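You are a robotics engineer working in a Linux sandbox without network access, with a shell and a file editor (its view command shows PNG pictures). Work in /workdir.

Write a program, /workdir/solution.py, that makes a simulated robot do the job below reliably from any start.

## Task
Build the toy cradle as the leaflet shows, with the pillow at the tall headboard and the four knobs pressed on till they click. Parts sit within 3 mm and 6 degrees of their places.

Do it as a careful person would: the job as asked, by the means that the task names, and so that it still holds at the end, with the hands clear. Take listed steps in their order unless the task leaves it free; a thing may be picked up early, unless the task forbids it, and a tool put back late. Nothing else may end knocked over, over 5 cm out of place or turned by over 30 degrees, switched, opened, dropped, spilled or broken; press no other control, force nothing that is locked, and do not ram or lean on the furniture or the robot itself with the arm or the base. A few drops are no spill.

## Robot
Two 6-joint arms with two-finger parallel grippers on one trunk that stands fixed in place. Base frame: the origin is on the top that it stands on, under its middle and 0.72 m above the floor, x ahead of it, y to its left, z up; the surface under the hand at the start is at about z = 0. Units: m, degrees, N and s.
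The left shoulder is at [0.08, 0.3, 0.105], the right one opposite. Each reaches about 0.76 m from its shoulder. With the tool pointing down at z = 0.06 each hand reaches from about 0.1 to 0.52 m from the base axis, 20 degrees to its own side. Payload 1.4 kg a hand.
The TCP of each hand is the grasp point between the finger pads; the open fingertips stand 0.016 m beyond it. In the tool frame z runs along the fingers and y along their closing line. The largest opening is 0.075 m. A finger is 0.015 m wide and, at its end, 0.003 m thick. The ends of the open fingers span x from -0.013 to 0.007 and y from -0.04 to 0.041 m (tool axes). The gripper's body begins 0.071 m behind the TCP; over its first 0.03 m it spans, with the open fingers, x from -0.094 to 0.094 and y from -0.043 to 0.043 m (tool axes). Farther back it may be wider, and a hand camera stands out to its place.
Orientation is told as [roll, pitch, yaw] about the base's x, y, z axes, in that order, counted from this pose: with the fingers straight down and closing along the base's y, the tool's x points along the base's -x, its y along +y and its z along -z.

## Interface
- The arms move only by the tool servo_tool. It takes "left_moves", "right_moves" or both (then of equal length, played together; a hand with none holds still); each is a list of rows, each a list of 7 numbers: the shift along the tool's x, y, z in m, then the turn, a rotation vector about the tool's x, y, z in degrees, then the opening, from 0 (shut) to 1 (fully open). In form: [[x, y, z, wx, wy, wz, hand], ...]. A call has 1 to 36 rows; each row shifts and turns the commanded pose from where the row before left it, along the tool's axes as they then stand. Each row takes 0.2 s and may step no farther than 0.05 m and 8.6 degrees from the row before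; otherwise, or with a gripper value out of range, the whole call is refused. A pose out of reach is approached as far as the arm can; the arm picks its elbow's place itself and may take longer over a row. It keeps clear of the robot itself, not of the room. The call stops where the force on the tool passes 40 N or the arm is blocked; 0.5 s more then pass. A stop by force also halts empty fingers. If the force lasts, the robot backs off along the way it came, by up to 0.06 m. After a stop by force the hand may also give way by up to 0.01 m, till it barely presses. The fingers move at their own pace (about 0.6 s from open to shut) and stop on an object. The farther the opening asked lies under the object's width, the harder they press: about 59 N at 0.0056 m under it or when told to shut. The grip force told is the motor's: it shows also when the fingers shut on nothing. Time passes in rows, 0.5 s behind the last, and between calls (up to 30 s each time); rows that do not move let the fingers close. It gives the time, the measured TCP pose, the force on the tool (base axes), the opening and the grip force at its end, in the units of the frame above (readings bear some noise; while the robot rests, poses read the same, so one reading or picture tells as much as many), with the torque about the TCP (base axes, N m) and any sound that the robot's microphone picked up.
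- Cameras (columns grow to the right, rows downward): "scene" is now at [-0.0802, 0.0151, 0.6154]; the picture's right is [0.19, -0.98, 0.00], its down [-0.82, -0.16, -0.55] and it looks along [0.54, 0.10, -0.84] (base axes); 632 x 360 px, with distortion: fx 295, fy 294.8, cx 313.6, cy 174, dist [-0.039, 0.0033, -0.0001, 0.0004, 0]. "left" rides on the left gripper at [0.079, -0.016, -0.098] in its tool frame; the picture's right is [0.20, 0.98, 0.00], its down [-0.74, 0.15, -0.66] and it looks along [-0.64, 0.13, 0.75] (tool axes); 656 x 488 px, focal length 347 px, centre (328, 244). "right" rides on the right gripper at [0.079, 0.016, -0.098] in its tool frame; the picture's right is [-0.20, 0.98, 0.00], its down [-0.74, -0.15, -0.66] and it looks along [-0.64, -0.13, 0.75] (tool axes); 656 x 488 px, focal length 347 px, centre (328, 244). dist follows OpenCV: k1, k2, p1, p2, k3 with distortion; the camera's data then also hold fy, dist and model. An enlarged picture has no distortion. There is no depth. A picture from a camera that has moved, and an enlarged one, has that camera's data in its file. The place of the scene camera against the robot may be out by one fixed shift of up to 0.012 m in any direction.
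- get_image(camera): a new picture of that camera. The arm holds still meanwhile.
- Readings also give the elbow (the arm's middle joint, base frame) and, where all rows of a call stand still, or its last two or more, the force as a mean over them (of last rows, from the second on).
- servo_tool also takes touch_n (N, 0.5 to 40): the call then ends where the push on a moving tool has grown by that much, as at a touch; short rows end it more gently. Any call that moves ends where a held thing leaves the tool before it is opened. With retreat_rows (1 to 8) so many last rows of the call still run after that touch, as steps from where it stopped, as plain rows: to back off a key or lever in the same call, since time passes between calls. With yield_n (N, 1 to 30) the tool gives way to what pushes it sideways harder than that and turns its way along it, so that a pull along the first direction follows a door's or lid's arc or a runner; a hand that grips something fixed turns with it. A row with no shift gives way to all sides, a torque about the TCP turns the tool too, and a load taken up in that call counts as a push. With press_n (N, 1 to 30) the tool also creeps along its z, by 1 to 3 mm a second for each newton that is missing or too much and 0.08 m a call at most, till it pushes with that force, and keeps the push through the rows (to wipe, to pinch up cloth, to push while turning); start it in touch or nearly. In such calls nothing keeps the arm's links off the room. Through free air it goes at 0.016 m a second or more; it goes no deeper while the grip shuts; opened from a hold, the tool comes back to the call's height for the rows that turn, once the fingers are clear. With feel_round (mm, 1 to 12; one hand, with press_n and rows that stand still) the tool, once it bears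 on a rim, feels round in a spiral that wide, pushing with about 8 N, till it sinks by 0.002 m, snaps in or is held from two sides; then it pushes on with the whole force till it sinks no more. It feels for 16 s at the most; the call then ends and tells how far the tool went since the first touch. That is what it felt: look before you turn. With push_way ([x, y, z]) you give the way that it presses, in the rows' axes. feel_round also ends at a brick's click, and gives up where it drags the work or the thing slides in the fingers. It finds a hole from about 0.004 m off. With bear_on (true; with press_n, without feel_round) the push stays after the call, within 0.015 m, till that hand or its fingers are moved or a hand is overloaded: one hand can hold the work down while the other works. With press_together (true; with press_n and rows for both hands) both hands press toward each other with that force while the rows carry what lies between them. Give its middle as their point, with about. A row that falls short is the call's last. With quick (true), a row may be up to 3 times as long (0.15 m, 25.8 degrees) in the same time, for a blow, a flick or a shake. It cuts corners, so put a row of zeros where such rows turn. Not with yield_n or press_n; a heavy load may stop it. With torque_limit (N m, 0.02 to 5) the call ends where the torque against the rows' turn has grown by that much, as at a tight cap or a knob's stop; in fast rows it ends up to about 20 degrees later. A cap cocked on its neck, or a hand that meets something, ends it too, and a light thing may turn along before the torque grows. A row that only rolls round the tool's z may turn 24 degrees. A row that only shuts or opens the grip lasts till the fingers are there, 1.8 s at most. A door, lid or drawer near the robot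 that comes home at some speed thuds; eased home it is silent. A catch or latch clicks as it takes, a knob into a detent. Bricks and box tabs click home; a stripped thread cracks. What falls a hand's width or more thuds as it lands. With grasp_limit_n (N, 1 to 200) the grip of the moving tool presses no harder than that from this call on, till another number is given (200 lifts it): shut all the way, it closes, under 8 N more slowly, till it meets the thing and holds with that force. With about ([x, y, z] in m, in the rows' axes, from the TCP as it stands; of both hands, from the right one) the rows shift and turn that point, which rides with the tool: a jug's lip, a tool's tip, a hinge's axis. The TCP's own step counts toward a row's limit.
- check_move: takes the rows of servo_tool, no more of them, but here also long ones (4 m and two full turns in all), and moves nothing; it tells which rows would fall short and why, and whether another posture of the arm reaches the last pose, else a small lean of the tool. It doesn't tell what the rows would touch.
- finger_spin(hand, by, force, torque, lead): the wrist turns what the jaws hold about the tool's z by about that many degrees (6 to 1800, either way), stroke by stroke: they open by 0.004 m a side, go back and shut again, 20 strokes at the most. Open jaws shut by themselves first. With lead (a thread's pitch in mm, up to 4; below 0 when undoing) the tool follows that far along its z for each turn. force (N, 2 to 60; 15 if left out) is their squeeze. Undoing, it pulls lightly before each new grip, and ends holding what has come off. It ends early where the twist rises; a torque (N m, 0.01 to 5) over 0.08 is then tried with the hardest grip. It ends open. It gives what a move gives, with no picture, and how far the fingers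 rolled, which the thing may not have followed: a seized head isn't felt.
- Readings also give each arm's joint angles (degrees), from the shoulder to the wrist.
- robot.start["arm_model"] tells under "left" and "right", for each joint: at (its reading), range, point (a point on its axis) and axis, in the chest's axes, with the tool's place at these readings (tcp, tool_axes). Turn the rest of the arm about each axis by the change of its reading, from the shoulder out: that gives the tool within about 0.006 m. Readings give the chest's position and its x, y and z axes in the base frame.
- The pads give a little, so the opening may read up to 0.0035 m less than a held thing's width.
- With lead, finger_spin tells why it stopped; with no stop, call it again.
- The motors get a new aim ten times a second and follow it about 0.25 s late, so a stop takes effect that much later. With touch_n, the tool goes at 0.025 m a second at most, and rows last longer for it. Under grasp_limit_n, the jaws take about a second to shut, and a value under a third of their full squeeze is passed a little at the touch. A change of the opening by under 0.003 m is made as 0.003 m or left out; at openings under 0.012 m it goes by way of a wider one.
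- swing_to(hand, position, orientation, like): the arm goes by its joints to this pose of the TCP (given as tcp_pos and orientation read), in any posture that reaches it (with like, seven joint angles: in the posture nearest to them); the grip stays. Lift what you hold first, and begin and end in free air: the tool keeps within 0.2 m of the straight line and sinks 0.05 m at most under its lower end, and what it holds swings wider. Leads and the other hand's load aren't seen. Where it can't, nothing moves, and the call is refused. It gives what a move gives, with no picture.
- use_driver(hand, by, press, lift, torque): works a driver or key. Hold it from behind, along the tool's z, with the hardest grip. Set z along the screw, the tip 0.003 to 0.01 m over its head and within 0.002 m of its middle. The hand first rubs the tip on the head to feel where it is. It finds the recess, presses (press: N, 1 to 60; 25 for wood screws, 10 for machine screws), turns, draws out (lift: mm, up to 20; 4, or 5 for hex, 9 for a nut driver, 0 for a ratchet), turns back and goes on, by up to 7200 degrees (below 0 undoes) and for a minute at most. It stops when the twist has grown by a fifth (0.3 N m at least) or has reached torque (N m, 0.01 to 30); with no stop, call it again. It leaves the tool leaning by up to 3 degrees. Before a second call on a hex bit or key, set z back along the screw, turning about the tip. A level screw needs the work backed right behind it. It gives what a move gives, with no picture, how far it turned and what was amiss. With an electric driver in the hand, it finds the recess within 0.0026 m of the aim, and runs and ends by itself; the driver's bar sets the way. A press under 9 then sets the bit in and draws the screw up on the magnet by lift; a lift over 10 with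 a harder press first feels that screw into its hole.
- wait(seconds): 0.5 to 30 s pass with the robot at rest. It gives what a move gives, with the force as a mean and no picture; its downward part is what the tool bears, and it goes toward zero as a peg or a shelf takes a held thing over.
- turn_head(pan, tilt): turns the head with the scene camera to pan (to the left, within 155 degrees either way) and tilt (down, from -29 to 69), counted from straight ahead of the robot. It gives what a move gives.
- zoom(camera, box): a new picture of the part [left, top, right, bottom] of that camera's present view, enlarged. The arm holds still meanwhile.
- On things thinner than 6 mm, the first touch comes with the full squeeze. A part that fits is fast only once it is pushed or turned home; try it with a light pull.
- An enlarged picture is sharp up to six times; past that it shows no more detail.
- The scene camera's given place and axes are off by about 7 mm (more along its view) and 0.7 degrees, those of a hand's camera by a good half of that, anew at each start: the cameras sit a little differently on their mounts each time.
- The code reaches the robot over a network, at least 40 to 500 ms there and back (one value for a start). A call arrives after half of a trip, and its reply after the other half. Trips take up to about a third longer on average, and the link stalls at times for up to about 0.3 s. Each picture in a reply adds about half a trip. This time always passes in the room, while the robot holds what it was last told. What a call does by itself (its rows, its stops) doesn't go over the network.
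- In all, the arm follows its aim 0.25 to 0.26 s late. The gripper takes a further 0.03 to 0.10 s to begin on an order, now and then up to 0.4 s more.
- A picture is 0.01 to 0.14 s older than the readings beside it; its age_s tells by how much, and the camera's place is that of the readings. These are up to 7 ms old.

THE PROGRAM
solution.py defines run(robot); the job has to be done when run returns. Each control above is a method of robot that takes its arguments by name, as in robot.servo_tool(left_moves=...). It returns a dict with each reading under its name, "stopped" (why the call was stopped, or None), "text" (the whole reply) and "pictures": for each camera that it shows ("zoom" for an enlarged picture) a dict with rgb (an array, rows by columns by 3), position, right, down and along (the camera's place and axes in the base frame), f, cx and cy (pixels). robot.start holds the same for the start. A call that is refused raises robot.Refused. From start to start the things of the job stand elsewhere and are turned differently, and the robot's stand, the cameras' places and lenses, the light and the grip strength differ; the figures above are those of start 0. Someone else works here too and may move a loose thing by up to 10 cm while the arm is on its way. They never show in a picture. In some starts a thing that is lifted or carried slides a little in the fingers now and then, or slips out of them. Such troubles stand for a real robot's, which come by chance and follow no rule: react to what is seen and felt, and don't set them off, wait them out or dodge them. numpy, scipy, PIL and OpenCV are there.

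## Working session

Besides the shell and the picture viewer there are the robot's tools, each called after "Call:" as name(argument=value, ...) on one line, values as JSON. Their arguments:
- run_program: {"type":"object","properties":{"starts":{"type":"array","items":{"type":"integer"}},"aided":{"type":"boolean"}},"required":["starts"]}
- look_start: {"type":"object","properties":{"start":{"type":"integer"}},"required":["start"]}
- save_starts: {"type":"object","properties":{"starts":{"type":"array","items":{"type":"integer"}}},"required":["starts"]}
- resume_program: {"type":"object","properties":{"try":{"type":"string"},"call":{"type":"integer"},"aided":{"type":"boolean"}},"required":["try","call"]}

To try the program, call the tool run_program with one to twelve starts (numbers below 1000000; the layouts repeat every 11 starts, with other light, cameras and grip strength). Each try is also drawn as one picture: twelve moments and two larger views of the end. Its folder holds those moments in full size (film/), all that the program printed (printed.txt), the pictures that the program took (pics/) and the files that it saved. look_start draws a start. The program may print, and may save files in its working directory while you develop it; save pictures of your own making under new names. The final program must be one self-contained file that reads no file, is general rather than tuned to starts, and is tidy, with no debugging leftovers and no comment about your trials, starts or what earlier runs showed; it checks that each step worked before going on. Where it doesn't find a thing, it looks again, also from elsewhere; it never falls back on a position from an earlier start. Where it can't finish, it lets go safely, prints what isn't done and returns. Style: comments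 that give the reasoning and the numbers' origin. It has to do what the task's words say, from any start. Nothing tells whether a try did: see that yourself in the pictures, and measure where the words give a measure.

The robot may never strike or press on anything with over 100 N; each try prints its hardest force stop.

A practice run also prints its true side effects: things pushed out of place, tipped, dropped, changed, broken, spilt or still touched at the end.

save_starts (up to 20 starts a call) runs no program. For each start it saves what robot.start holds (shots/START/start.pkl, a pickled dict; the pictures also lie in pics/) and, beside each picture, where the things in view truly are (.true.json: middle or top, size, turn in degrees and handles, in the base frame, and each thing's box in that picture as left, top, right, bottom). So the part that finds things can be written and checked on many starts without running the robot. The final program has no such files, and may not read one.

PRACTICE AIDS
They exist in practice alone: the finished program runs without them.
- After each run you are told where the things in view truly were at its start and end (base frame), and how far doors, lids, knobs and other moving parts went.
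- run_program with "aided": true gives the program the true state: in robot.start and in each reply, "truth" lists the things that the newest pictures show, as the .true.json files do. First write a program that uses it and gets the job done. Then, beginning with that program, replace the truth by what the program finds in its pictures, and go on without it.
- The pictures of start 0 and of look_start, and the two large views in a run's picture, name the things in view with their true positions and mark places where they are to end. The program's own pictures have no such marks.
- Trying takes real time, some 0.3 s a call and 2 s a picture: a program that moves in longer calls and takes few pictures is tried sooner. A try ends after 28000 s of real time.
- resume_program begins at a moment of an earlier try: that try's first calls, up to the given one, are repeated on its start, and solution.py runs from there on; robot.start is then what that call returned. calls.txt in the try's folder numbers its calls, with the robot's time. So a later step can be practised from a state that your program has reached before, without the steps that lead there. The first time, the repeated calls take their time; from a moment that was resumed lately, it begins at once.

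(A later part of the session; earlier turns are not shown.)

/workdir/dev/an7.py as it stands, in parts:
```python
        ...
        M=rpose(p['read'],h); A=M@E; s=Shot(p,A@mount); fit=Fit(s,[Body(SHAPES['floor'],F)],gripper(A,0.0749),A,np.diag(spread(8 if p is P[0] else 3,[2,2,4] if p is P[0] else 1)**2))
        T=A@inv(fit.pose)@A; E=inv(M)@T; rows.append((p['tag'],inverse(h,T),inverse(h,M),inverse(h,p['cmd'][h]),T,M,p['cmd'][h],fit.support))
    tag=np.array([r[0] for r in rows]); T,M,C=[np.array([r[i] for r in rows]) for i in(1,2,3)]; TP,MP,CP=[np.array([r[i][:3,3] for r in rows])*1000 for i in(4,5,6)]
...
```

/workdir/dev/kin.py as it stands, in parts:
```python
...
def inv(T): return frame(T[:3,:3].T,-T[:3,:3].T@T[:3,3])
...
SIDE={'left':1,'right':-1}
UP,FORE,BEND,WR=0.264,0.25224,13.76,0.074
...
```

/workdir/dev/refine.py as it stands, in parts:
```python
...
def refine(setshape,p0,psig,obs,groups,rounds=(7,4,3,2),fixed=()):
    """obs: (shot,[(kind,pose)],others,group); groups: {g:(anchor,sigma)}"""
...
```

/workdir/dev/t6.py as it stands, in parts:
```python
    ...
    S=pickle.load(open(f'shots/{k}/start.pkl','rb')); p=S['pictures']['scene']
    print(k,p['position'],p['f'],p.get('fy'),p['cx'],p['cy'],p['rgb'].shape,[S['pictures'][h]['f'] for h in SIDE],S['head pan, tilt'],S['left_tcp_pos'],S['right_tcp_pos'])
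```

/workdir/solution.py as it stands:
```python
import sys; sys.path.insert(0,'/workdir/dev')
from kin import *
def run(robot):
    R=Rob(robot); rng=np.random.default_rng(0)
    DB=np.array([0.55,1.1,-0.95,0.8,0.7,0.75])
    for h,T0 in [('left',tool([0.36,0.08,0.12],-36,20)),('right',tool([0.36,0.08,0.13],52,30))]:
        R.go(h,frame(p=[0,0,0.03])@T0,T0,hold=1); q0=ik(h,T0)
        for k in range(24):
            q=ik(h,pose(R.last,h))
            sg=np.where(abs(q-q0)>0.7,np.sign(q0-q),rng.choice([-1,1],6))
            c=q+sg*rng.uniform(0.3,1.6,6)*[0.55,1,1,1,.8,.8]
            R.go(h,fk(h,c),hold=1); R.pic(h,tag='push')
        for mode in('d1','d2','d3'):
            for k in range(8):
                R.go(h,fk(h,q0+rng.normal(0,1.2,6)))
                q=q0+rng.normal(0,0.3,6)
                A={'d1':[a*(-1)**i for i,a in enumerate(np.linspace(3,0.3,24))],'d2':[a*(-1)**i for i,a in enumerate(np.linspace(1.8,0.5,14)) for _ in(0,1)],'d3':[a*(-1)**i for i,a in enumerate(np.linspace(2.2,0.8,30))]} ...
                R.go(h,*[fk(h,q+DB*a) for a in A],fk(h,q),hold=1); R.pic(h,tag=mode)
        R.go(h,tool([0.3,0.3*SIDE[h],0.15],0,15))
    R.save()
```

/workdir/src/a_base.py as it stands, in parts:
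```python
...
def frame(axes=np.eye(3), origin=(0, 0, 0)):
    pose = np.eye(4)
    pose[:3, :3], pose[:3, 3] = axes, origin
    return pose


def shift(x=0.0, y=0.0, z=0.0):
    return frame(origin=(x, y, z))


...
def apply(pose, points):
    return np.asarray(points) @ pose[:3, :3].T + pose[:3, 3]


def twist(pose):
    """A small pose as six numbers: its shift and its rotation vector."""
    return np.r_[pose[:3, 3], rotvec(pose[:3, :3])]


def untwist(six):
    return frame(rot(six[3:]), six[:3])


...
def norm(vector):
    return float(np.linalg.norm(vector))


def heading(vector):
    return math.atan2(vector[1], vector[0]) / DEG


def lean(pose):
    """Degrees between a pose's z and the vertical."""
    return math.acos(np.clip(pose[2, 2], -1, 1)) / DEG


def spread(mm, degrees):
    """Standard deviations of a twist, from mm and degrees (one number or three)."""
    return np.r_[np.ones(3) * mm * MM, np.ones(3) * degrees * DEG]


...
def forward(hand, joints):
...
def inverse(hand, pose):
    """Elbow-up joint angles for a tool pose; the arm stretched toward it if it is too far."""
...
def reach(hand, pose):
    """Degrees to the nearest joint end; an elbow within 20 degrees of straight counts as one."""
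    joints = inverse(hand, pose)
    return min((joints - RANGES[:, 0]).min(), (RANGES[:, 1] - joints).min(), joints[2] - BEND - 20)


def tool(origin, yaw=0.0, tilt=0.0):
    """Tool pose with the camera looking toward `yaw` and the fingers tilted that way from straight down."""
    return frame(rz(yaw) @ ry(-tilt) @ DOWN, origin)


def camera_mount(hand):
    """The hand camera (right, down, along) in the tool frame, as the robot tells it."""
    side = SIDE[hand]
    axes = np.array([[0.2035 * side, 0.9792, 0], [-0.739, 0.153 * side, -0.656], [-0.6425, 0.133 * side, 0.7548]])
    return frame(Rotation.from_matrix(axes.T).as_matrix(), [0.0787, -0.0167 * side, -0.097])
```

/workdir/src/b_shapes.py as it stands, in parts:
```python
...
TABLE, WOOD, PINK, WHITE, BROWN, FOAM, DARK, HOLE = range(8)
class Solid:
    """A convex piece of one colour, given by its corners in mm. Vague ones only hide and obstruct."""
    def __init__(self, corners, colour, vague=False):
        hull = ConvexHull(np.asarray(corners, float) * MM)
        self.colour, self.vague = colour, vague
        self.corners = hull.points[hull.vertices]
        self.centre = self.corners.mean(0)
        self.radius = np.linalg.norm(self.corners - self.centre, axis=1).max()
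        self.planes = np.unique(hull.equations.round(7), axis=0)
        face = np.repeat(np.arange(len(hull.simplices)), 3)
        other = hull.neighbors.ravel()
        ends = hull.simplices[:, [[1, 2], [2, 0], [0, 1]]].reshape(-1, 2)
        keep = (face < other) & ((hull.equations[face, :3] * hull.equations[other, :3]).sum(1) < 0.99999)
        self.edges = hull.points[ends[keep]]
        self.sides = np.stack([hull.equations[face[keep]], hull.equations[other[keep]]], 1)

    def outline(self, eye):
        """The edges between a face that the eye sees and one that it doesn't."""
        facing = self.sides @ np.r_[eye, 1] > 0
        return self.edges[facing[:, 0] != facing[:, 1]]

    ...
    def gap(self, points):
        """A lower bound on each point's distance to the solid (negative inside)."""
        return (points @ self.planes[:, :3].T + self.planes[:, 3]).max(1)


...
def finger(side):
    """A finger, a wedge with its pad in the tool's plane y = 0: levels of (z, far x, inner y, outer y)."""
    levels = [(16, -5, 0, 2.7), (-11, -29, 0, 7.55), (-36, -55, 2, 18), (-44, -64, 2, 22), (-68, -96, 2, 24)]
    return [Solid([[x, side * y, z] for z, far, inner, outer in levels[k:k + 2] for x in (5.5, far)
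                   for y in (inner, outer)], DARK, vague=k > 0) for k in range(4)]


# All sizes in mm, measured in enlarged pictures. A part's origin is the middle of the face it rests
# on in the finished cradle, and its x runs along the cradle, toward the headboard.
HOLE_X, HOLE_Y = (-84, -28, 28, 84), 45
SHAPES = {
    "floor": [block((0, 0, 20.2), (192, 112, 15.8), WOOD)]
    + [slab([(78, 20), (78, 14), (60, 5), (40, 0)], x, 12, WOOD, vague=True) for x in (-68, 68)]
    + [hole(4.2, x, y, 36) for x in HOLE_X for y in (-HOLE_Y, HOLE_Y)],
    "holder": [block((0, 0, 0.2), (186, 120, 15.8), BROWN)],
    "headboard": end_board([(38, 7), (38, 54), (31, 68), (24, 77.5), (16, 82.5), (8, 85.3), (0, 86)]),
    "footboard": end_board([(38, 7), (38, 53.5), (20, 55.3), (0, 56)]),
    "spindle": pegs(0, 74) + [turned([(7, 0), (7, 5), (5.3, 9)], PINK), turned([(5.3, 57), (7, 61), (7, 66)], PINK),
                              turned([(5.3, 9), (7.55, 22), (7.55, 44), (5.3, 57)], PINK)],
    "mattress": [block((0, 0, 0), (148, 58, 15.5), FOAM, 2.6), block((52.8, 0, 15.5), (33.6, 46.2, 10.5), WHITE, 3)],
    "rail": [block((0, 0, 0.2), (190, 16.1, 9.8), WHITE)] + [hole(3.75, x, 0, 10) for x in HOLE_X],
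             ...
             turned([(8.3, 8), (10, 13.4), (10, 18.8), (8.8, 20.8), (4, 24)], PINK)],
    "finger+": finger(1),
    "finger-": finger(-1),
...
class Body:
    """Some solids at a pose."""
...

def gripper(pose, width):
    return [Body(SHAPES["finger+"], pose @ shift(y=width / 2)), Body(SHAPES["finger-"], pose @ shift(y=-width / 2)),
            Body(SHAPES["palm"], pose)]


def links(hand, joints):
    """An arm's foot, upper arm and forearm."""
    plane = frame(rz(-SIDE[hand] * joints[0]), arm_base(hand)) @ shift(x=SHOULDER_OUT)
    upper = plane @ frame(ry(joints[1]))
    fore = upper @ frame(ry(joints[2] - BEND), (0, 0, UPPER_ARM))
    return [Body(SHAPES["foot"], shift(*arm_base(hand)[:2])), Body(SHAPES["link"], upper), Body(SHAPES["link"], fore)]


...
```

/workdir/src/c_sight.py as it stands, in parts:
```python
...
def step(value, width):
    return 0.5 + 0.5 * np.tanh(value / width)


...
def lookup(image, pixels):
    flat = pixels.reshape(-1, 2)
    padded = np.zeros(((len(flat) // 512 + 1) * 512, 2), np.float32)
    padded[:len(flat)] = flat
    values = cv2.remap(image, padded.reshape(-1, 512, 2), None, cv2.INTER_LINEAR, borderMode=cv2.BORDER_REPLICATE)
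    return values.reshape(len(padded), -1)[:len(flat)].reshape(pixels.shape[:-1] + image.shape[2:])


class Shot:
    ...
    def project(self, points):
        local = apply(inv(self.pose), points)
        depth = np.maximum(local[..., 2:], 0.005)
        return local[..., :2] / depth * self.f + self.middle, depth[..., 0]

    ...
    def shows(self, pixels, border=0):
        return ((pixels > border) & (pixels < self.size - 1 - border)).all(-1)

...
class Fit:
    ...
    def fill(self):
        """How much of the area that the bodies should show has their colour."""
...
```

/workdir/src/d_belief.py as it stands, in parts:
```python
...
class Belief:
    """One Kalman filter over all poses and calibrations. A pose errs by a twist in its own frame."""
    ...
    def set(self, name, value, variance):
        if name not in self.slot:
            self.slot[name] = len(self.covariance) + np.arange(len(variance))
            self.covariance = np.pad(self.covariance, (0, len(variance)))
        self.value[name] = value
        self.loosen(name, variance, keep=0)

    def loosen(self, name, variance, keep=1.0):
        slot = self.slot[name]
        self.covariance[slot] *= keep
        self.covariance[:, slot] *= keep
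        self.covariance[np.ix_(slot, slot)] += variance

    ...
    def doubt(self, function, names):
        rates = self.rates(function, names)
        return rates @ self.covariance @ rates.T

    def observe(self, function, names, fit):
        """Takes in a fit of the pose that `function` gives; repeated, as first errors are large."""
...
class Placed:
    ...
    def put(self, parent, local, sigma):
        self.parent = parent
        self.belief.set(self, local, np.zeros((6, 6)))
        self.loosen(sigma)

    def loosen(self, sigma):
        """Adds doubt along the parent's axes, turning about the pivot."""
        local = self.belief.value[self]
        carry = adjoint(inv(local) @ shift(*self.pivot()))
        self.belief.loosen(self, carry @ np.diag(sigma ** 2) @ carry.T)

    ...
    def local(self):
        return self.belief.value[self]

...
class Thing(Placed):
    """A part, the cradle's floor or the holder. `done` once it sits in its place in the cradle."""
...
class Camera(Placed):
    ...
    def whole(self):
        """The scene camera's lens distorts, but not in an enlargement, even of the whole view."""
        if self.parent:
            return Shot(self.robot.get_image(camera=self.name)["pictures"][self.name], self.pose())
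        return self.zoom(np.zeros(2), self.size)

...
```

View /workdir/tmp/a.png

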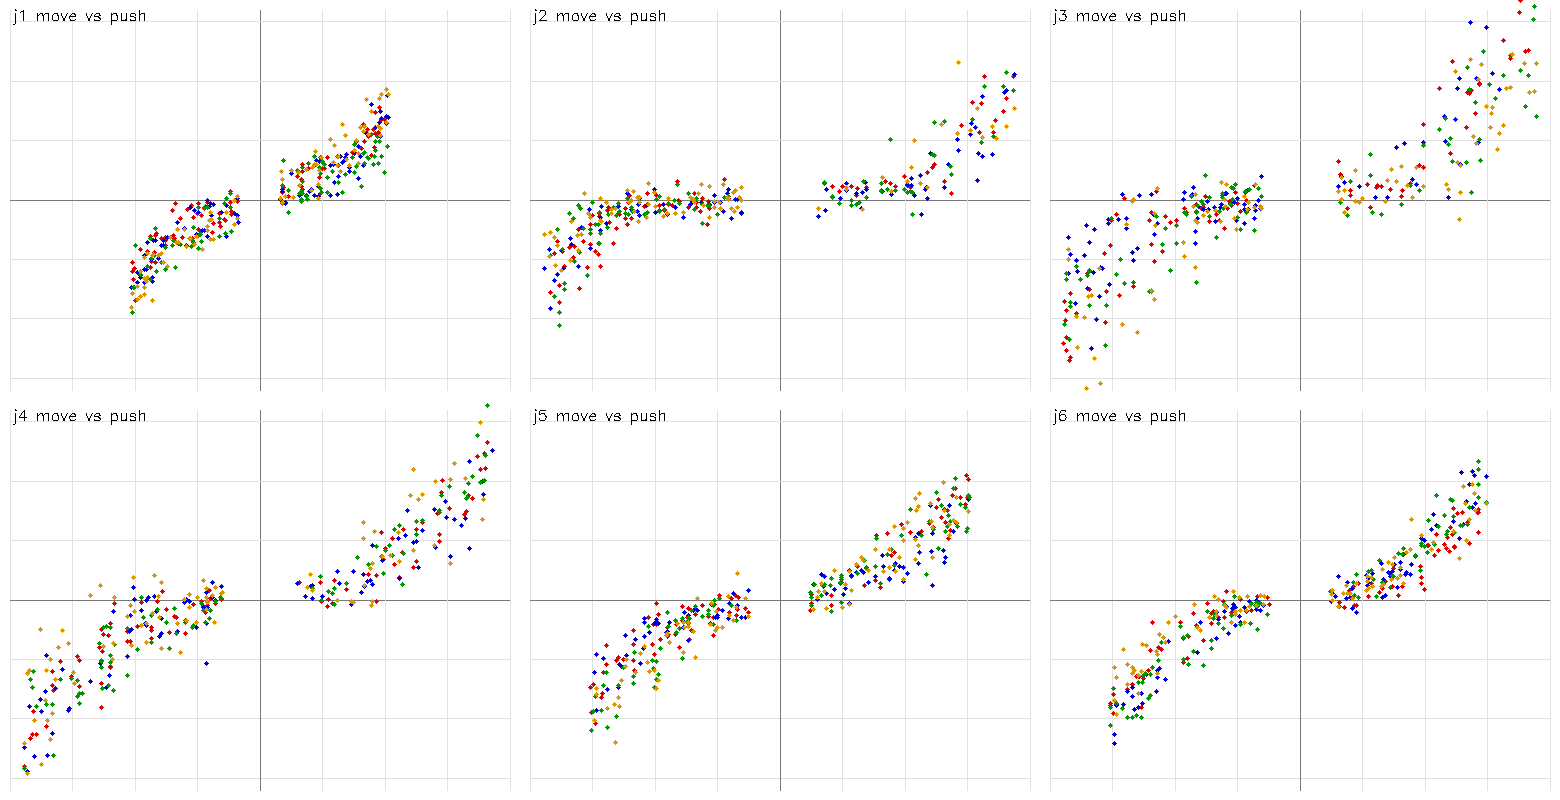

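```bash
cd /workdir && sed -i 's/E=inv(M)@T;/E=untwist(twist(inv(M)@T));/' dev/an7.py && python3 dev/an7.py runs/011_start11/log.pkl
```

```text
left support 1.0 offset [-0.03 -0.88  0.83 -0.18  0.43  3.21]
   push true-read [0.15 0.06 0.05 0.04 0.09 0.06] [0.55 0.69 0.26] | true-cmd [0.48 0.76 0.65 0.71 0.6  0.65] [3.91 2.73 6.08]
   d1 true-read [0.1  0.03 0.04 0.06 0.07 0.04] [0.32 0.42 0.11] | true-cmd [0.09 0.1  0.15 0.08 0.09 0.08] [0.48 0.41 0.66]
   d2 true-read [0.04 0.04 0.05 0.05 0.04 0.02] [0.13 0.24 0.14] | true-cmd [0.05 0.13 0.18 0.11 0.06 0.06] [0.31 0.51 0.42]
   d3 true-read [0.06 0.03 0.04 0.03 0.04 0.04] [0.21 0.26 0.09] | true-cmd [0.05 0.14 0.06 0.14 0.1  0.07] [0.56 0.31 0.74]
right support 0.9859154929577465 offset [ 0.34 -1.47  2.72 -2.06 -0.43 -0.36]
   push true-read [0.14 0.05 0.09 0.07 0.11 0.04] [1.03 0.8  0.29] | true-cmd [0.38 0.49 0.39 0.78 0.67 0.43] [4.25 3.43 4.57]
   d1 true-read [0.04 0.05 0.09 0.07 0.05 0.03] [0.25 0.24 0.09] | true-cmd [0.08 0.15 0.22 0.12 0.06 0.05] [0.59 0.47 0.99]
   d2 true-read [0.04 0.03 0.04 0.04 0.04 0.02] [0.23 0.2  0.13] | true-cmd [0.05 0.17 0.19 0.11 0.06 0.08] [0.48 0.41 1.56]
   d3 true-read [0.08 0.06 0.11 0.08 0.04 0.04] [0.58 0.37 0.08] | true-cmd [0.08 0.23 0.33 0.2  0.18 0.07] [0.7  0.84 1.72]
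```

View /workdir/tmp/a.png

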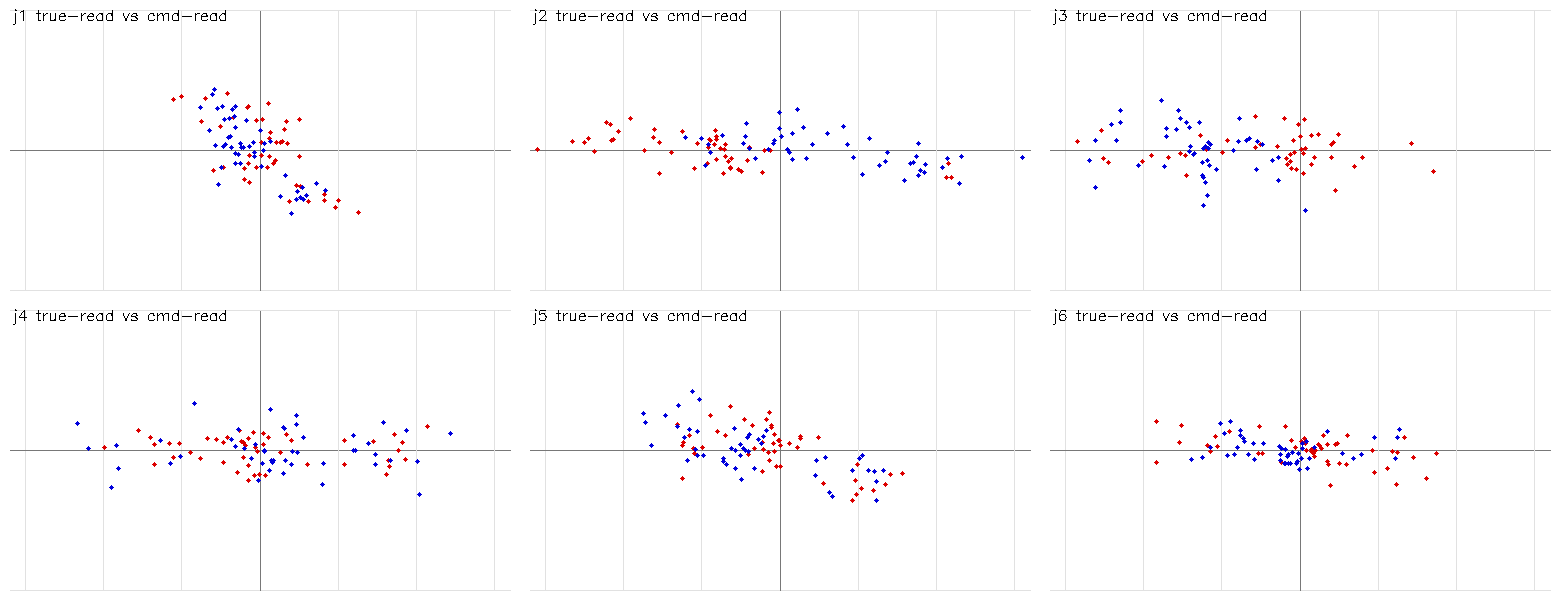

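```bash
cd /workdir
python3 - <<'E'
s=open('/workdir/src/d_belief.py').read()
s=s.replace("self.belief.set(self, local, np.zeros((6, 6)))","self.belief.set(self, untwist(twist(local)), np.zeros((6, 6)))")
open('/workdir/src/d_belief.py','w').write(s)
s=open('/workdir/src/b_shapes.py').read()
s=s.replace('''    "finger+": finger(1),''','''    # An A3 sheet leaning back on a prop; the origin is the middle of its lower edge.
    "leaflet": [Solid([[x + t, y, z] for x, z in ((0, 0), (135, 265)) for y in (-210, 210) for t in (0, 1)], WHITE),
                Solid([[x, y, z] for x, z in ((6, 0), (138, 255), (193, 0)) for y in (-205, 205)], WHITE, vague=True)],
    "finger+": finger(1),''')
s=s.replace('''def gripper(pose, width):''','''def skin(solids, spacing):
    """Points along the edges of some solids, no two in the same cube of `spacing`."""
    ends = np.vstack([solid.edges for solid in solids])
    points = np.vstack([np.linspace(a, b, 2 + int(2 * norm(b - a) / spacing)) for a, b in ends])
    return points[np.unique(np.floor(points / spacing), axis=0, return_index=True)[1]]


def clearance(points, bodies, enough):
    """The least distance from the points to the bodies, up to `enough`."""
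    for body in bodies:
        own = apply(inv(body.pose), points)
        for solid in body.solids:
            near = own[((own > solid.low - enough) & (own < solid.high + enough)).all(1)]
            if len(near) and solid.colour != HOLE:
                enough = min(enough, solid.gap(near).min())
        if enough < 0:
            break
    return enough


def gripper(pose, width):''')
s=s.replace('''        self.centre = self.corners.mean(0)
''','''        self.low, self.high, self.centre = hull.min_bound, hull.max_bound, self.corners.mean(0)
''')
open('/workdir/src/b_shapes.py','w').write(s)
E
cat > src/e_arm.py <<'E'
# ---------------------------------------------------------------- moving an arm

# How far each joint's command may stray before friction lets it follow, in degrees, and the joints'
# stiffness in N m a radian; both from the readings as small moves and presses are made.
STICTION = np.array([0.55, 1.1, 0.95, 0.8, 0.7, 0.75])
STIFFNESS = np.array([80, 80, 80, 10, 10, 10])
# With the elbow shaken against the other joints the fingertips stay nearly where they are.
SHAKE = STICTION * [1, 1, -1, 1, 1, 1]
FULL_OPENING, FINGERTIP = 75 * MM, 16 * MM
PINCH = np.array([0, 0, 8 * MM])


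class Setback(Exception):
    """Something didn't go as planned; looking and planning anew may mend it."""


class Arm(Placed):
    """An arm's true tool pose is its readings, plus joint offsets and flex, plus a local remainder."""

    REMAINDER = spread(1.2, 0.25)

    def __init__(self, robot, hand, belief):
        super().__init__(belief, None, np.eye(4), self.REMAINDER)
        self.robot, self.hand = robot, hand
        # The readings are told to be 2 to 6 degrees off, most of it in the wrist. Flex is in degrees a metre.
        belief.set(hand, np.zeros(9), np.diag(np.array([0.6, 1.2, 1.5, 1.5, 1.5, 3, 2, 2, 3]) ** 2))
        self.camera = Camera(robot, hand, belief, self, camera_mount(hand), spread([3.5, 3.5, 3.5], 0.3))
        self.joints = self.command = self.reading(robot.start)
        self.width = self.opening = robot.start[hand + "_width"]
        self.sag, self.force, self.clicks = np.zeros(6), np.zeros(3), 0

    def reading(self, reply):
        axes = Rotation.from_euler("xyz", reply[self.hand + "_orientation"], degrees=True).as_matrix() @ DOWN
        return inverse(self.hand, frame(axes, reply[self.hand + "_tcp_pos"]))

    def offsets(self, joints):
        """True less read angles; shoulder, elbow and wrist bend with the level length of what they carry."""
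        known = self.belief.value[self.hand]
        slopes = (np.cumsum(joints[1:4]) - [0, BEND, 0]) * DEG
        levers = np.cumsum((np.array([UPPER_ARM, FOREARM, 0.15]) * np.sin(slopes))[::-1])[::-1]
        return known[:6] + np.r_[0, known[6:] * (levers - [0.4, 0.3, 0.05]), 0, 0]

    def pose_at(self, joints):
        return forward(self.hand, joints + self.offsets(joints)) @ self.local()

    def pose(self):
        return self.pose_at(self.joints)

    def aim(self, pose):
        """The readings at which the tool truly has this pose."""
        true = inverse(self.hand, pose @ inv(self.local()))
        return true - self.offsets(true - self.offsets(true))

    def names(self):
        return [self, self.hand]

    def pivot(self):
        return np.zeros(3)

    def bodies(self):
        return gripper(self.pose(), self.width) + links(self.hand, self.joints)

    def note(self, reply, slack):
        """Takes in a reply. What was learnt of the remainder fades over 0.2 m or 60 degrees of travel."""
        joints = self.reading(reply)
        travel = twist(inv(forward(self.hand, self.joints)) @ forward(self.hand, joints))
        keep = math.exp(-norm(travel[:3]) / 0.2 - norm(travel[3:]) / (60 * DEG))
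        self.belief.value[self] = untwist(keep * twist(self.local()))
        self.belief.loosen(self, np.diag((1 - keep ** 2) * self.REMAINDER ** 2 + slack ** 2), keep)
        self.joints, self.width = joints, reply[self.hand + "_width"]
        self.force = np.array(reply.get(self.hand + "_mean force") or reply[self.hand + "_wrist_force"])
        self.clicks += "click" in reply["text"]

    def rows(self, start, end):
        """Rows from one command to another, evenly in the joints, within 35 mm and 7 degrees each."""
        count = 1
        while True:
            poses = [forward(self.hand, joints) for joints in np.linspace(start, end, count + 1)]
            steps = np.array([twist(inv(a) @ b) for a, b in zip(poses, poses[1:])]) / spread(1000, 1)
            excess = max(np.linalg.norm(steps[:, :3], axis=1).max() / 0.035, np.linalg.norm(steps[:, 3:], axis=1).max() / 7)
            if excess <= 1:
                return [step.tolist() + [min(1.0, self.opening / FULL_OPENING)] for step in steps]
            count = math.ceil(count * excess)

    def play(self, commands, slack=spread(0.7, 0.1)):
        """Commands these joint angles in turn. `slack` is how far gear play may leave the tool from its reading."""
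        rows = [row for a, b in zip([self.command] + commands, commands) for row in self.rows(a, b)]
        for first in range(0, len(rows), 36):
            reply = self.robot.servo_tool(**{self.hand + "_moves": rows[first:first + 36]})
            self.note(reply, slack)
            if reply["stopped"]:
                # After a stop the command lies about where the tool is.
                self.command = self.joints + self.sag
                raise Setback(reply["stopped"])
        self.command = commands[-1]

    def glide(self, path):
        """Goes through these readings, each joint's command led by its friction so that the tool keeps to them."""
        leads = STICTION * np.clip(np.diff([self.joints] + path, axis=0) / 0.3, -0.8, 0.8)
        self.play([joints + self.sag + lead for joints, lead in zip(path, leads)] + [path[-1] + self.sag + leads[-1]])

    def shake(self, joints, sizes):
        """Rocks the command about these angles, two rows to a side; the joints end up in the middle of their friction."""
        centre = joints + self.sag
        self.play([centre + SHAKE * size * (-1) ** k for k, size in enumerate(sizes) for _ in range(2)] + [centre] * 2,
                  spread(0.25, 0.04))

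    def settle(self, joints):
        """Comes to rest at these readings, to about half a millimetre once the sag here is known."""
        self.shake(joints, np.linspace(1.8, 0.5, 14))
        self.sag = self.sag + 0.65 * np.clip(joints - self.joints, -2, 2)

    def wind_up(self, force):
        """How far the command must lead each joint for the pinch to exert this force and no other."""
        places = [apply(forward(self.hand, self.joints + 0.01 * axis), PINCH) for axis in np.eye(6)]
        levers = (np.array(places) - apply(forward(self.hand, self.joints), PINCH)) / (0.01 * DEG)
        return levers @ force / STIFFNESS / DEG

    def relax(self):
        self.play([self.joints + self.sag] * 2)

    def grip(self, opening):
        self.opening = opening
        self.play([self.command], spread(0.1, 0.02))


E
cat > src/f_world.py <<'E'
# ---------------------------------------------------------------- finding things and keeping track of them

# Where the boards and spindles stand in the holder, and how many of each part the leaflet lists.
IN_HOLDER = [("headboard", 71.2, 0), ("footboard", 21.1, 0)] + [("spindle", x, y) for x in (-29, -75) for y in (-30, 30)]
ON_TABLE = ["mattress", "rail", "rail", "knob", "knob", "knob", "knob"]
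# Doubts as (x, y, z in mm; about x, y, z in degrees).
IN_ITS_HOLE = spread(0.15, 0.15)
JUST_SPOTTED = spread([8, 8, 0.1], [0.05, 0.05, 5])
NUDGED = spread([3, 3, 0], [0, 0, 2])
SHOVED = spread([15, 15, 0], [0, 0, 10])
SLID = spread([5, 0.3, 5], [1, 10, 1])
# The plan view in which things are sought: its corner, its cell in m, and its size in cells.
PLAN_CORNER, PLAN_CELL, PLAN_SIZE = np.array([-0.02, -0.75]), 0.003, (260, 470)


class World:
    """The robot's cameras and arms, and the things they have seen."""

    def __init__(self, robot):
        self.robot, self.belief, self.things = robot, Belief(), []
        self.arms = [Arm(robot, hand, self.belief) for hand in SIDE]
        self.told = np.eye(4)
        # Its place is told to be off by 7 mm, more along its view, and a fixed 12 mm at most, and by 0.7 degrees.
        self.scene = Camera(robot, "scene", self.belief, None, self.told, spread([9, 9, 14], 0.6))

    def turn_head(self, pan, tilt):
        """The camera's error turns along with it."""
        self.robot.turn_head(pan=pan, tilt=tilt)
        picture = self.robot.get_image(camera="scene")["pictures"]["scene"]
        axes = Rotation.from_matrix(np.array([picture["right"], picture["down"], picture["along"]]).T).as_matrix()
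        told, self.told = self.told, frame(axes, picture["position"])
        self.belief.value[self.scene] = self.told @ inv(told) @ self.scene.local()
        self.scene.loosen(spread(2, 0.2))

    def of_kind(self, kind):
        return [thing for thing in self.things if thing.kind == kind]

    def family(self, thing):
        return [thing] + [other for other in self.things if other.parent is thing]

    def bodies(self, but=()):
        return [Body(SHAPES["mast"], np.eye(4))] + [thing.body() for thing in self.things if thing not in but] + [
            body for arm in self.arms if arm not in but for body in arm.bodies()]

    def occluders(self, camera, but=()):
        """All that may hide something from a camera, which its own housing doesn't."""
        arm = camera.parent
        if not arm:
            return self.bodies(but)
        palm = Body(SHAPES["palm"][:1], arm.pose())
        return self.bodies([arm, *but]) + [palm] + ([] if arm in but else arm.bodies()[:2])

    def measure(self, shot, camera, thing, extra=None):
        """Fits a thing and what sits on it, or an arm's fingers, allowing for the `extra` doubt."""
        kept = self.belief.covariance.copy()
        if extra is not None:
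            thing.loosen(extra)
        prior = self.belief.doubt(lambda: inv(camera.pose()) @ thing.pose(), camera.names() + thing.names())
        self.belief.covariance, shot.pose = kept, camera.pose()
        group = [thing] if thing in self.arms else self.family(thing)
        bodies = thing.bodies()[:2] if thing in self.arms else [member.body() for member in group]
        return Fit(shot, bodies, self.occluders(camera, group), thing.pose(), prior)

    def accept(self, fit, camera, thing, extra=None):
        if extra is not None:
            thing.loosen(extra)
        self.belief.observe(lambda: inv(camera.pose()) @ thing.pose(), camera.names() + thing.names(), fit)

    def see(self, shot, camera, thing, extras=()):
        """Looks for a thing where it is expected, then with each of the wider doubts in turn.

        A wider doubt has to earn its place by explaining clearly more of the outline.
        Returns whether the thing is there, or None if too little of it shows to tell.
        """
        best, best_score, chosen = None, -np.inf, None
        for extra in (None, *extras):
            fit = self.measure(shot, camera, thing, extra)
            if extra is None and len(fit.marks) < 20:
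                return None
            score = fit.support - 0.05 * max(0, fit.surprise - 4)
            if score > best_score + 0.06 and len(fit.marks) >= 20:
                best, best_score, chosen = fit, score, extra
            if best_score > 0.8:
                break
        if best_score < 0.5 or best.fill() < 0.6:
            return False
        self.accept(best, camera, thing, chosen)
        return True

    def close_up(self, *things):
        points = np.vstack([member.body().corners() for thing in things for member in self.family(thing)])
        return self.scene.close_up(points, 0.02)

    def plan_view(self, shot, colour, height):
        """A colour's map as seen from above, at some height, without what known things hide."""
        cells = np.stack(np.indices(PLAN_SIZE), -1) * PLAN_CELL + PLAN_CORNER
        pixels = shot.project(np.dstack([cells, np.full(PLAN_SIZE, height)]))[0]
        image = shot.map(colour).copy()
        for thing in self.things:
            for solid in thing.body().solids:
                corners = shot.project(apply(thing.pose(), solid.corners))[0].clip(-2000, 2000)
                cv2.fillConvexPoly(image, cv2.convexHull(corners.round().astype(np.int32)), 0)
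        return lookup(image, pixels) * shot.shows(pixels)

    def guesses(self, shot, kind, rest, count):
        """The poses, turned about the vertical from `rest`, where a shape's colours stand out most."""
        shot.pose = self.scene.pose()
        solids = [solid for solid in SHAPES[kind] if not solid.vague and solid.colour != HOLE]
        patches = {}
        for solid in solids:
            corners = apply(rest, solid.corners)
            if kind == "leaflet":
                # Only its lower margin lies in the plan.
                corners = corners * [0.12, 1, 0]
            patches.setdefault(solid.colour, []).append(corners)
        views = {colour: self.plan_view(shot, colour, np.vstack(patch)[:, 2].max() * 0.8) for colour, patch in patches.items()}
        table = self.plan_view(shot, TABLE, 0)
        half = int(max(np.linalg.norm(corners[:, :2], axis=1).max() for patch in patches.values() for corners in patch) / PLAN_CELL) + 6
        best, best_yaw = np.full(PLAN_SIZE, -1.0), np.zeros(PLAN_SIZE)
        for yaw in range(0, 360, 6):
            masks = {colour: np.zeros((2 * half + 1,) * 2, np.uint8) for colour in patches}
            for colour, patch in patches.items():
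                for corners in patch:
                    cells = ((corners @ rz(yaw).T)[:, 1::-1] / PLAN_CELL + half) * 16
                    cv2.fillConvexPoly(masks[colour], cv2.convexHull(cells.astype(np.int32)), 1, shift=4)
            whole = np.maximum.reduce(list(masks.values()))
            ring = cv2.dilate(whole, np.ones((9, 9))) - cv2.dilate(whole, np.ones((3, 3)))
            score = 0.3 * cv2.filter2D(table, -1, ring / ring.sum(dtype=np.float32))
            for colour, mask in masks.items():
                score += cv2.filter2D(views[colour], -1, (mask / mask.sum() - ring / ring.sum()).astype(np.float32)) / len(masks)
            best_yaw[score > best] = yaw
            best = np.maximum(best, score)
        found = []
        for _ in range(count):
            cell = np.unravel_index(best.argmax(), PLAN_SIZE)
            found.append((best[cell], frame(rz(best_yaw[cell]), (*(PLAN_CORNER + np.array(cell) * PLAN_CELL), 0)) @ rest))
            cv2.circle(best, (int(cell[1]), int(cell[0])), max(7, half // 3), -1, -1)
        return found

    def add(self, kind, pose, sigma):
        thing = Thing(self.belief, kind, None, pose, sigma)
        self.things.append(thing)
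        return thing

    def confirm(self, thing, poses, shot=None):
        """Tries a thing at some guessed poses near each other, in one enlarged picture."""
        trials = []
        for pose in poses:
            thing.put(None, pose, JUST_SPOTTED)
            shot = shot or self.close_up(thing)
            fit = self.measure(shot, self.scene, thing)
            trials.append((min(fit.support, fit.fill()) * (len(fit.marks) >= 20), fit, pose))
        score, fit, pose = max(trials, key=lambda trial: trial[0])
        if score < 0.62:
            return False
        thing.put(None, pose, JUST_SPOTTED)
        self.accept(fit, self.scene, thing)
        return True

    def seek(self, overview, thing):
        """Finds a thing that stands on the table anew, with all that sits on it."""
        group = self.family(thing)
        self.things = [other for other in self.things if other not in group]
        guesses = self.guesses(overview, thing.kind, np.eye(4), 4)
        self.things += group
        for score, pose in guesses:
            turns = (0, 180) if len(group) > 1 else (0,)
            if score > 0.25 and self.confirm(thing, [pose @ frame(rz(turn)) for turn in turns],
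                                             overview if thing.kind == "leaflet" else None):
                return True
        self.things = [other for other in self.things if other not in group]
        return False


E
cat > dev/hook.py <<'E'
# dev instrumentation, appended by build.py in dev builds only
import time as _t, pickle as _p, traceback as _tb, os as _os
np.set_printoptions(precision=2,suppress=True,linewidth=200)
_LOG=None; _N=[0]; _CALL=[0]; _CLOCK=[0]
def say(*a):
    global _LOG
    if _LOG is None: _LOG=open('log.txt','w')
    print('%4d'%_CALL[0],*a,file=_LOG,flush=True)
def tw(x): return np.r_[x[:3]*1000,x[3:]/DEG]
def brief(P): return '(%.1f %.1f %.1f yaw %.1f lean %.1f)'%(*(P[:3,3]*1000),heading(P[:3,0]),lean(P))
def label(t): return getattr(t,'kind',None) or getattr(t,'hand',None) or getattr(t,'name','?')
def _draw(fit,txt):
    im=fit.shot.rgb[:,:,::-1].astype(np.uint8).copy(); m=fit.marks
    if len(m)>=8:
        for u,h in zip(m.shot.project(m.points)[0],fit.hits): cv2.circle(im,tuple((u*4).round().astype(int)),4,(0,255,0) if h else (0,0,255),-1,cv2.LINE_AA,2)
    cv2.putText(im,txt,(3,im.shape[0]-6),0,0.5,(0,255,255),1); _os.makedirs('fits',exist_ok=True); cv2.imwrite('fits/%03d.jpg'%_N[0],im,[1,80])
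def _wrap(cls,name,after=None,before=None):
    f=getattr(cls,name)
    def g(*a,**k):
        if before: before(*a,**k)
        try: r=f(*a,**k)
        except Exception as e:
            if not getattr(e,'_said',0): e._said=1; say('!!',name,type(e).__name__,e, '' if isinstance(e,Setback) else _tb.format_exc())
            raise
        if after: after(r,*a,**k)
        return r
    setattr(cls,name,g)
def _m(fit,w,shot,cam,thing,extra=None):
    _N[0]+=1; t='#%d %s sees %s n=%d sup %.2f fill %.2f sur %.1f%s'%(_N[0],cam.name,label(thing),len(fit.marks),fit.support,fit.fill(),fit.surprise,'' if extra is None else ' +%.0f'%(extra[0]*1000))
    say('     ',t,tw(fit.twist)); _draw(fit,t)
_wrap(World,'measure',_m)
_wrap(World,'see',lambda r,w,s,c,t,*a,**k: r is True or say('      see ->',r,label(t)))
_wrap(World,'guesses',lambda r,w,s,k,*a: say('guess',k,[('%.2f'%sc,brief(p)) for sc,p in r]))
_wrap(World,'seek',lambda r,w,o,t,*a,**k: say('seek',t.kind,r,brief(t.pose())))
class _Spy:
    def __init__(s,r): s._r=r; s.truth={}
    def __getattr__(s,n):
        f=getattr(s._r,n)
        if n in('start','Refused'): return f
        def g(**k):
            r=f(**k); _CALL[0]+=1; _CLOCK[0]=r.get('clock',_CLOCK[0])
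            odd=[l for l in r['text'].split('\n') if l and not l.startswith(('left_','right_','chest','head pan','clock','left joints allow','right joints allow'))] if n not in('zoom','get_image') else []
            if odd or r['stopped']: say('   >>',n,r['stopped'],odd)
            if r.get('truth'): s.truth=r['truth']
            return r
        return g
exec(open('/workdir/dev/hook2.py').read())
_run=run
def run(robot):
    t=_t.process_time()
    try: _run(_Spy(robot))
    finally: say('END clock',_CLOCK[0],'cpu %.0f'%(_t.process_time()-t))
E
echo "" > dev/hook2.py
cat > build.py <<'E'
import sys,glob
src=''.join(open(f).read() for f in sorted(glob.glob('/workdir/src/*.py'))).rstrip()+'\n'
if len(sys.argv)>1:
    for extra in sys.argv[2:]: src+='\n\n'+open(extra).read()
    src+='\n\n'+open('/workdir/dev/hook.py').read().replace("exec(open('/workdir/dev/hook2.py').read())",open('/workdir/dev/hook2.py').read())
open('/workdir/solution.py','w').write(src); compile(src,'solution.py','exec'); print(src.count('\n'),'lines')
E
cat > dev/x_survey.py <<'E'
def run(robot):
    w=World(robot); w.turn_head(0,55)
    for arm in w.arms:
        w.see(arm.camera.whole(),arm.camera,arm)
        s=SIDE[arm.hand]; q=arm.joints.copy(); q[1]-=12
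        park=inverse(arm.hand,tool((0.06,s*0.55,0.2),s*90,10)); mid=park.copy(); mid[0]=q[0]
        arm.glide([q,mid,park])
    o=w.scene.whole()
    for kind in ['floor','leaflet','leaflet','holder']+ON_TABLE:
        t=w.add(kind,np.eye(4),JUST_SPOTTED)
        if kind=='holder':
            for k,x,y in IN_HOLDER: w.things.append(Thing(w.belief,k,t,shift(x*MM,y*MM,0.016),IN_ITS_HOLE))
        w.seek(o,t)
    for t in w.things: say('AT',t.kind,brief(t.pose()))
    _p.dump([(t.kind,t.pose()) for t in w.things],open('things.pkl','wb'))
E
python3 build.py dev dev/x_survey.py; python3 -c "
exec(open('solution.py').read())
for r in (.2,.25,.3):
  for z in (.2,.25): P=tool((0.06,.3+r,z),90,10); print(r,z,inverse('left',P),reach('left',P))"
```

```text
1072 lines
0.2 0.2 [-90.   -12.51  97.48  85.03  90.     0.  ] 2.9671395969024985
0.2 0.25 [-90.    -7.85  81.26  96.59  90.     0.  ] -8.593211722310002
0.25 0.2 [-90.    -1.99  88.42  83.57  90.     0.  ] 4.426763387285973
0.25 0.25 [-90.     2.75  71.22  96.02  90.     0.  ] -8.023759761364545
0.3 0.2 [-90.     9.12  76.55  84.33  90.     0.  ] 3.669503032248585
0.3 0.25 [-90.    14.88  56.83  98.29  90.     0.  ] -10.287870602945588
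```

```bash
cd /workdir && sed -i 's/tool((0.06,s\*0.55,0.2),s\*90,10)/tool((0.06,s*0.56,0.2),s*90,20)/' dev/x_survey.py && python3 build.py dev dev/x_survey.py
```

```text
1072 lines
```

Call:
run_program(starts=[5])

```text
start 5: the program ran to its end; ended at 22 s after 17 calls; force stops 0; side effects: none; picture: runs/012_start5/film.png
truly, at the start (base frame, m): cradle floor middle [0.397, -0.28, 0.018], turned 0.0 degrees; headboard middle [0.299, 0.153, 0.054], turned -126.0 degrees; footboard middle [0.27, 0.112, 0.053], turned -126.0 degrees; spindle middle [0.216, 0.089, 0.048], turned -126.0 degrees; spindle middle [0.265, 0.054, 0.048], turned -126.0 degrees; spindle middle [0.19, 0.052, 0.048], turned -126.0 degrees; spindle middle [0.238, 0.017, 0.048], turned -126.0 degrees; cradle mattress middle [0.472, -0.543, 0.013], turned -21.0 degrees; cradle rail middle [0.316, -0.064, 0.005], turned 168.0 degrees; cradle rail middle [0.218, -0.304, 0.005], turned -70.0 degrees; cradle knob middle [0.359, -0.409, 0.012], turned 109.0 degrees; cradle knob middle [0.26, -0.464, 0.012], turned -87.0 degrees; cradle knob middle [0.341, -0.498, 0.012], turned 76.0 degrees; voice drum middle [0.438, 0.285, 0.025], turned -90.0 degrees; steel weight middle [0.438, 0.33, 0.025], turned -90.0 degrees; left doll leg middle [0.346, 0.305, 0.016], turned -90.0 degrees
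truly, at the end (base frame, m): cradle floor middle [0.397, -0.28, 0.018], turned 0.0 degrees; headboard middle [0.299, 0.153, 0.054], turned -126.0 degrees; footboard middle [0.27, 0.112, 0.053], turned -126.0 degrees; spindle middle [0.216, 0.089, 0.048], turned -126.0 degrees; spindle middle [0.265, 0.054, 0.048], turned -126.0 degrees; spindle middle [0.19, 0.052, 0.048], turned -126.0 degrees; spindle middle [0.238, 0.017, 0.048], turned -126.0 degrees; cradle mattress middle [0.472, -0.543, 0.013], turned -21.0 degrees; cradle rail middle [0.316, -0.064, 0.005], turned 168.0 degrees; cradle rail middle [0.218, -0.304, 0.005], turned -70.0 degrees; cradle knob middle [0.359, -0.409, 0.012], turned 109.0 degrees; cradle knob middle [0.26, -0.464, 0.012], turned -87.0 degrees; cradle knob middle [0.341, -0.498, 0.012], turned 76.0 degrees; doll head middle [0.278, 0.725, 0.03], turned -90.0 degrees; right doll leg middle [0.27, 0.305, 0.016], turned -90.0 degrees; doll back middle [0.278, 0.825, 0.012], turned -90.0 degrees
```

```bash
cd /workdir && cat runs/012_start5/log.txt | cut -c1-260
```

```text
   3       #1 left sees left n=81 sup 0.96 fill 0.98 sur 2.6 [-4.59  0.21  7.67  0.03 -0.09  0.04]
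   5       #2 right sees right n=86 sup 0.99 fill 0.99 sur 1.7 [-4.68  0.05  1.92 -0.23 -0.16  0.11]
   7 guess floor [('0.84', '(388.0 -273.0 0.0 yaw 0.0 lean 0.0)'), ('0.62', '(346.0 -276.0 0.0 yaw 90.0 lean 0.0)'), ('0.55', '(349.0 -234.0 0.0 yaw 90.0 lean 0.0)'), ('0.51', '(28.0 -633.0 0.0 yaw 6.0 lean 0.0)')]
   8       #3 scene sees floor n=292 sup 1.00 fill 1.00 sur 1.9 [  9.22  -3.86 -11.11   0.58   0.55  -0.08]
   8 seek floor True (393.3 -277.1 0.0 yaw -0.0 lean 0.0)
   8 guess leaflet [('0.71', '(286.0 -63.0 0.0 yaw 78.0 lean 0.0)'), ('0.69', '(193.0 -201.0 0.0 yaw -162.0 lean 0.0)'), ('0.67', '(211.0 -48.0 0.0 yaw 78.0 lean 0.0)'), ('0.67', '(214.0 -318.0 0.0 yaw 18.0 lean 0.0)')]
   8       #4 scene sees leaflet n=82 sup 0.26 fill 0.25 sur 0.9 [-0.9   9.22 -0.13 -0.01  0.02  0.78]
   8       #5 scene sees leaflet n=3 sup 0.00 fill 0.08 sur 0.0 [0. 0. 0. 0. 0. 0.]
   8       #6 scene sees leaflet n=88 sup 0.26 fill 0.18 sur 1.2 [ 4.1  10.32  0.24  0.05  0.03 -1.59]
   8       #7 scene sees leaflet n=95 sup 0.21 fill 0.22 sur 0.8 [-1.68 -5.48 -0.22 -0.02 -0.04  2.38]
   8 seek leaflet False (214.0 -318.0 0.0 yaw 18.0 lean 0.0)
   8 guess leaflet [('0.71', '(286.0 -63.0 0.0 yaw 78.0 lean 0.0)'), ('0.69', '(193.0 -201.0 0.0 yaw -162.0 lean 0.0)'), ('0.67', '(211.0 -48.0 0.0 yaw 78.0 lean 0.0)'), ('0.67', '(214.0 -318.0 0.0 yaw 18.0 lean 0.0)')]
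   8       #8 scene sees leaflet n=82 sup 0.26 fill 0.25 sur 0.9 [-0.9   9.22 -0.13 -0.01  0.02  0.78]
   8       #9 scene sees leaflet n=3 sup 0.00 fill 0.08 sur 0.0 [0. 0. 0. 0. 0. 0.]
   8       #10 scene sees leaflet n=88 sup 0.26 fill 0.18 sur 1.2 [ 4.1  10.32  0.24  0.05  0.03 -1.59]
   8       #11 scene sees leaflet n=95 sup 0.21 fill 0.22 sur 0.8 [-1.68 -5.48 -0.22 -0.02 -0.04  2.38]
   8 seek leaflet False (214.0 -318.0 0.0 yaw 18.0 lean 0.0)
   8 guess holder [('0.54', '(256.0 96.0 0.0 yaw 54.0 lean 0.0)'), ('0.53', '(358.0 480.0 0.0 yaw 0.0 lean 0.0)'), ('0.51', '(217.0 78.0 0.0 yaw 150.0 lean 0.0)'), ('0.50', '(259.0 54.0 0.0 yaw 150.0 lean 0.0)')]
   9       #12 scene sees holder n=291 sup 0.97 fill 0.94 sur 0.9 [1.05 3.45 0.56 0.04 0.05 0.25]
   9       #13 scene sees holder n=302 sup 0.14 fill 0.38 sur 0.7 [-5.38 -0.99  0.14  0.    0.04 -1.3 ]
   9 seek holder True (254.9 97.9 0.0 yaw 54.2 lean 0.0)
   9 guess mattress [('0.69', '(466.0 -543.0 0.0 yaw 156.0 lean 0.0)'), ('0.65', '(373.0 -501.0 0.0 yaw -24.0 lean 0.0)'), ('0.65', '(442.0 -477.0 0.0 yaw -114.0 lean 0.0)'), ('0.62', '(466.0 -498.0 0.0 yaw -150.0 lean 0.0)')]
  10       #14 scene sees mattress n=187 sup 0.79 fill 0.86 sur 1.6 [-3.38 -1.61 -0.91 -0.05 -0.09  2.67]
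  10 seek mattress True (468.4 -543.7 -0.0 yaw 158.6 lean 0.0)
  10 guess rail [('1.15', '(316.0 -63.0 0.0 yaw 168.0 lean 0.0)'), ('1.10', '(214.0 -303.0 0.0 yaw 108.0 lean 0.0)'), ('0.96', '(280.0 -54.0 0.0 yaw 168.0 lean 0.0)'), ('0.93', '(352.0 -69.0 0.0 yaw 168.0 lean 0.0)')]
  11       #15 scene sees rail n=127 sup 1.00 fill 1.00 sur 0.5 [ 3.26 -0.49  0.05 -0.    0.02 -0.36]
  11 seek rail True (313.6 -62.1 0.0 yaw 167.6 lean 0.0)
  11 guess rail [('1.10', '(214.0 -303.0 0.0 yaw 108.0 lean 0.0)'), ('0.92', '(202.0 -267.0 0.0 yaw 108.0 lean 0.0)'), ('0.92', '(226.0 -339.0 0.0 yaw 108.0 lean 0.0)'), ('0.77', '(187.0 -234.0 0.0 yaw 114.0 lean 0.0)')]
  12       #16 scene sees rail n=251 sup 1.00 fill 1.00 sur 1.3 [0.28 0.19 0.55 0.06 0.07 2.24]
  12 seek rail True (213.8 -302.8 0.0 yaw 110.2 lean 0.0)
  12 guess knob [('0.98', '(253.0 -459.0 0.0 yaw 0.0 lean 0.0)'), ('0.94', '(352.0 -405.0 0.0 yaw 0.0 lean 0.0)'), ('0.94', '(334.0 -492.0 0.0 yaw 0.0 lean 0.0)'), ('0.59', '(436.0 240.0 0.0 yaw 0.0 lean 0.0)')]
  13       #17 scene sees knob n=45 sup 0.98 fill 1.00 sur 0.5 [ 2.81 -3.68 -0.    0.   -0.    0.66]
  13 seek knob True (255.2 -462.2 0.0 yaw 0.6 lean 0.0)
  13 guess knob [('0.94', '(334.0 -492.0 0.0 yaw 0.0 lean 0.0)'), ('0.94', '(352.0 -405.0 0.0 yaw 0.0 lean 0.0)'), ('0.59', '(436.0 240.0 0.0 yaw 0.0 lean 0.0)'), ('0.56', '(703.0 -180.0 0.0 yaw 0.0 lean 0.0)')]
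  14       #18 scene sees knob n=42 sup 1.00 fill 1.00 sur 0.7 [ 2.54 -4.92 -0.01  0.   -0.    0.57]
  14 seek knob True (336.1 -496.3 -0.0 yaw 0.6 lean 0.0)
  14 guess knob [('0.94', '(352.0 -405.0 0.0 yaw 0.0 lean 0.0)'), ('0.58', '(436.0 240.0 0.0 yaw 0.0 lean 0.0)'), ('0.57', '(703.0 -180.0 0.0 yaw 0.0 lean 0.0)'), ('0.45', '(463.0 300.0 0.0 yaw 0.0 lean 0.0)')]
  15       #19 scene sees knob n=41 sup 1.00 fill 1.00 sur 0.4 [ 2.12 -2.54 -0.   -0.   -0.    0.7 ]
  15 seek knob True (353.8 -407.3 0.0 yaw 0.7 lean 0.0)
  15 guess knob [('0.58', '(436.0 243.0 0.0 yaw 0.0 lean 0.0)'), ('0.57', '(703.0 -180.0 0.0 yaw 0.0 lean 0.0)'), ('0.45', '(463.0 300.0 0.0 yaw 0.0 lean 0.0)'), ('0.35', '(256.0 276.0 0.0 yaw 0.0 lean 0.0)')]
  16       #20 scene sees knob n=35 sup 0.20 fill 0.47 sur 0.2 [-1.02 -1.84 -0.01 -0.    0.    0.03]
  17       #21 scene sees knob n=29 sup 0.69 fill 1.00 sur 0.8 [ 6.39 -1.53  0.07  0.   -0.01  0.44]
  17 seek knob True (708.6 -181.1 0.0 yaw 0.5 lean 0.0)
  17 AT floor (392.0 -277.5 -0.0 yaw -0.3 lean 0.0)
  17 AT holder (254.1 98.8 0.0 yaw 54.0 lean 0.0)
  17 AT headboard (295.9 156.4 16.0 yaw 54.0 lean 0.0)
  17 AT footboard (266.5 115.9 16.0 yaw 54.0 lean 0.0)
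  17 AT spindle (261.3 57.7 16.0 yaw 54.0 lean 0.0)
  17 AT spindle (212.8 93.0 16.0 yaw 54.0 lean 0.0)
  17 AT spindle (234.3 20.5 16.0 yaw 54.0 lean 0.0)
  17 AT spindle (185.7 55.7 16.0 yaw 54.0 lean 0.0)
  17 AT mattress (466.5 -542.0 -0.0 yaw 158.5 lean 0.0)
  17 AT rail (312.1 -60.5 0.0 yaw 167.6 lean 0.0)
  17 AT rail (212.1 -301.1 0.0 yaw 110.2 lean 0.0)
  17 AT knob (254.0 -461.1 -0.0 yaw 0.6 lean 0.0)
  17 AT knob (335.3 -495.9 -0.0 yaw 0.6 lean 0.0)
  17 AT knob (353.3 -407.1 -0.0 yaw 0.7 lean 0.0)
  17 AT knob (708.6 -181.1 0.0 yaw 0.5 lean 0.0)
  17 END clock 10.6 cpu 10
```

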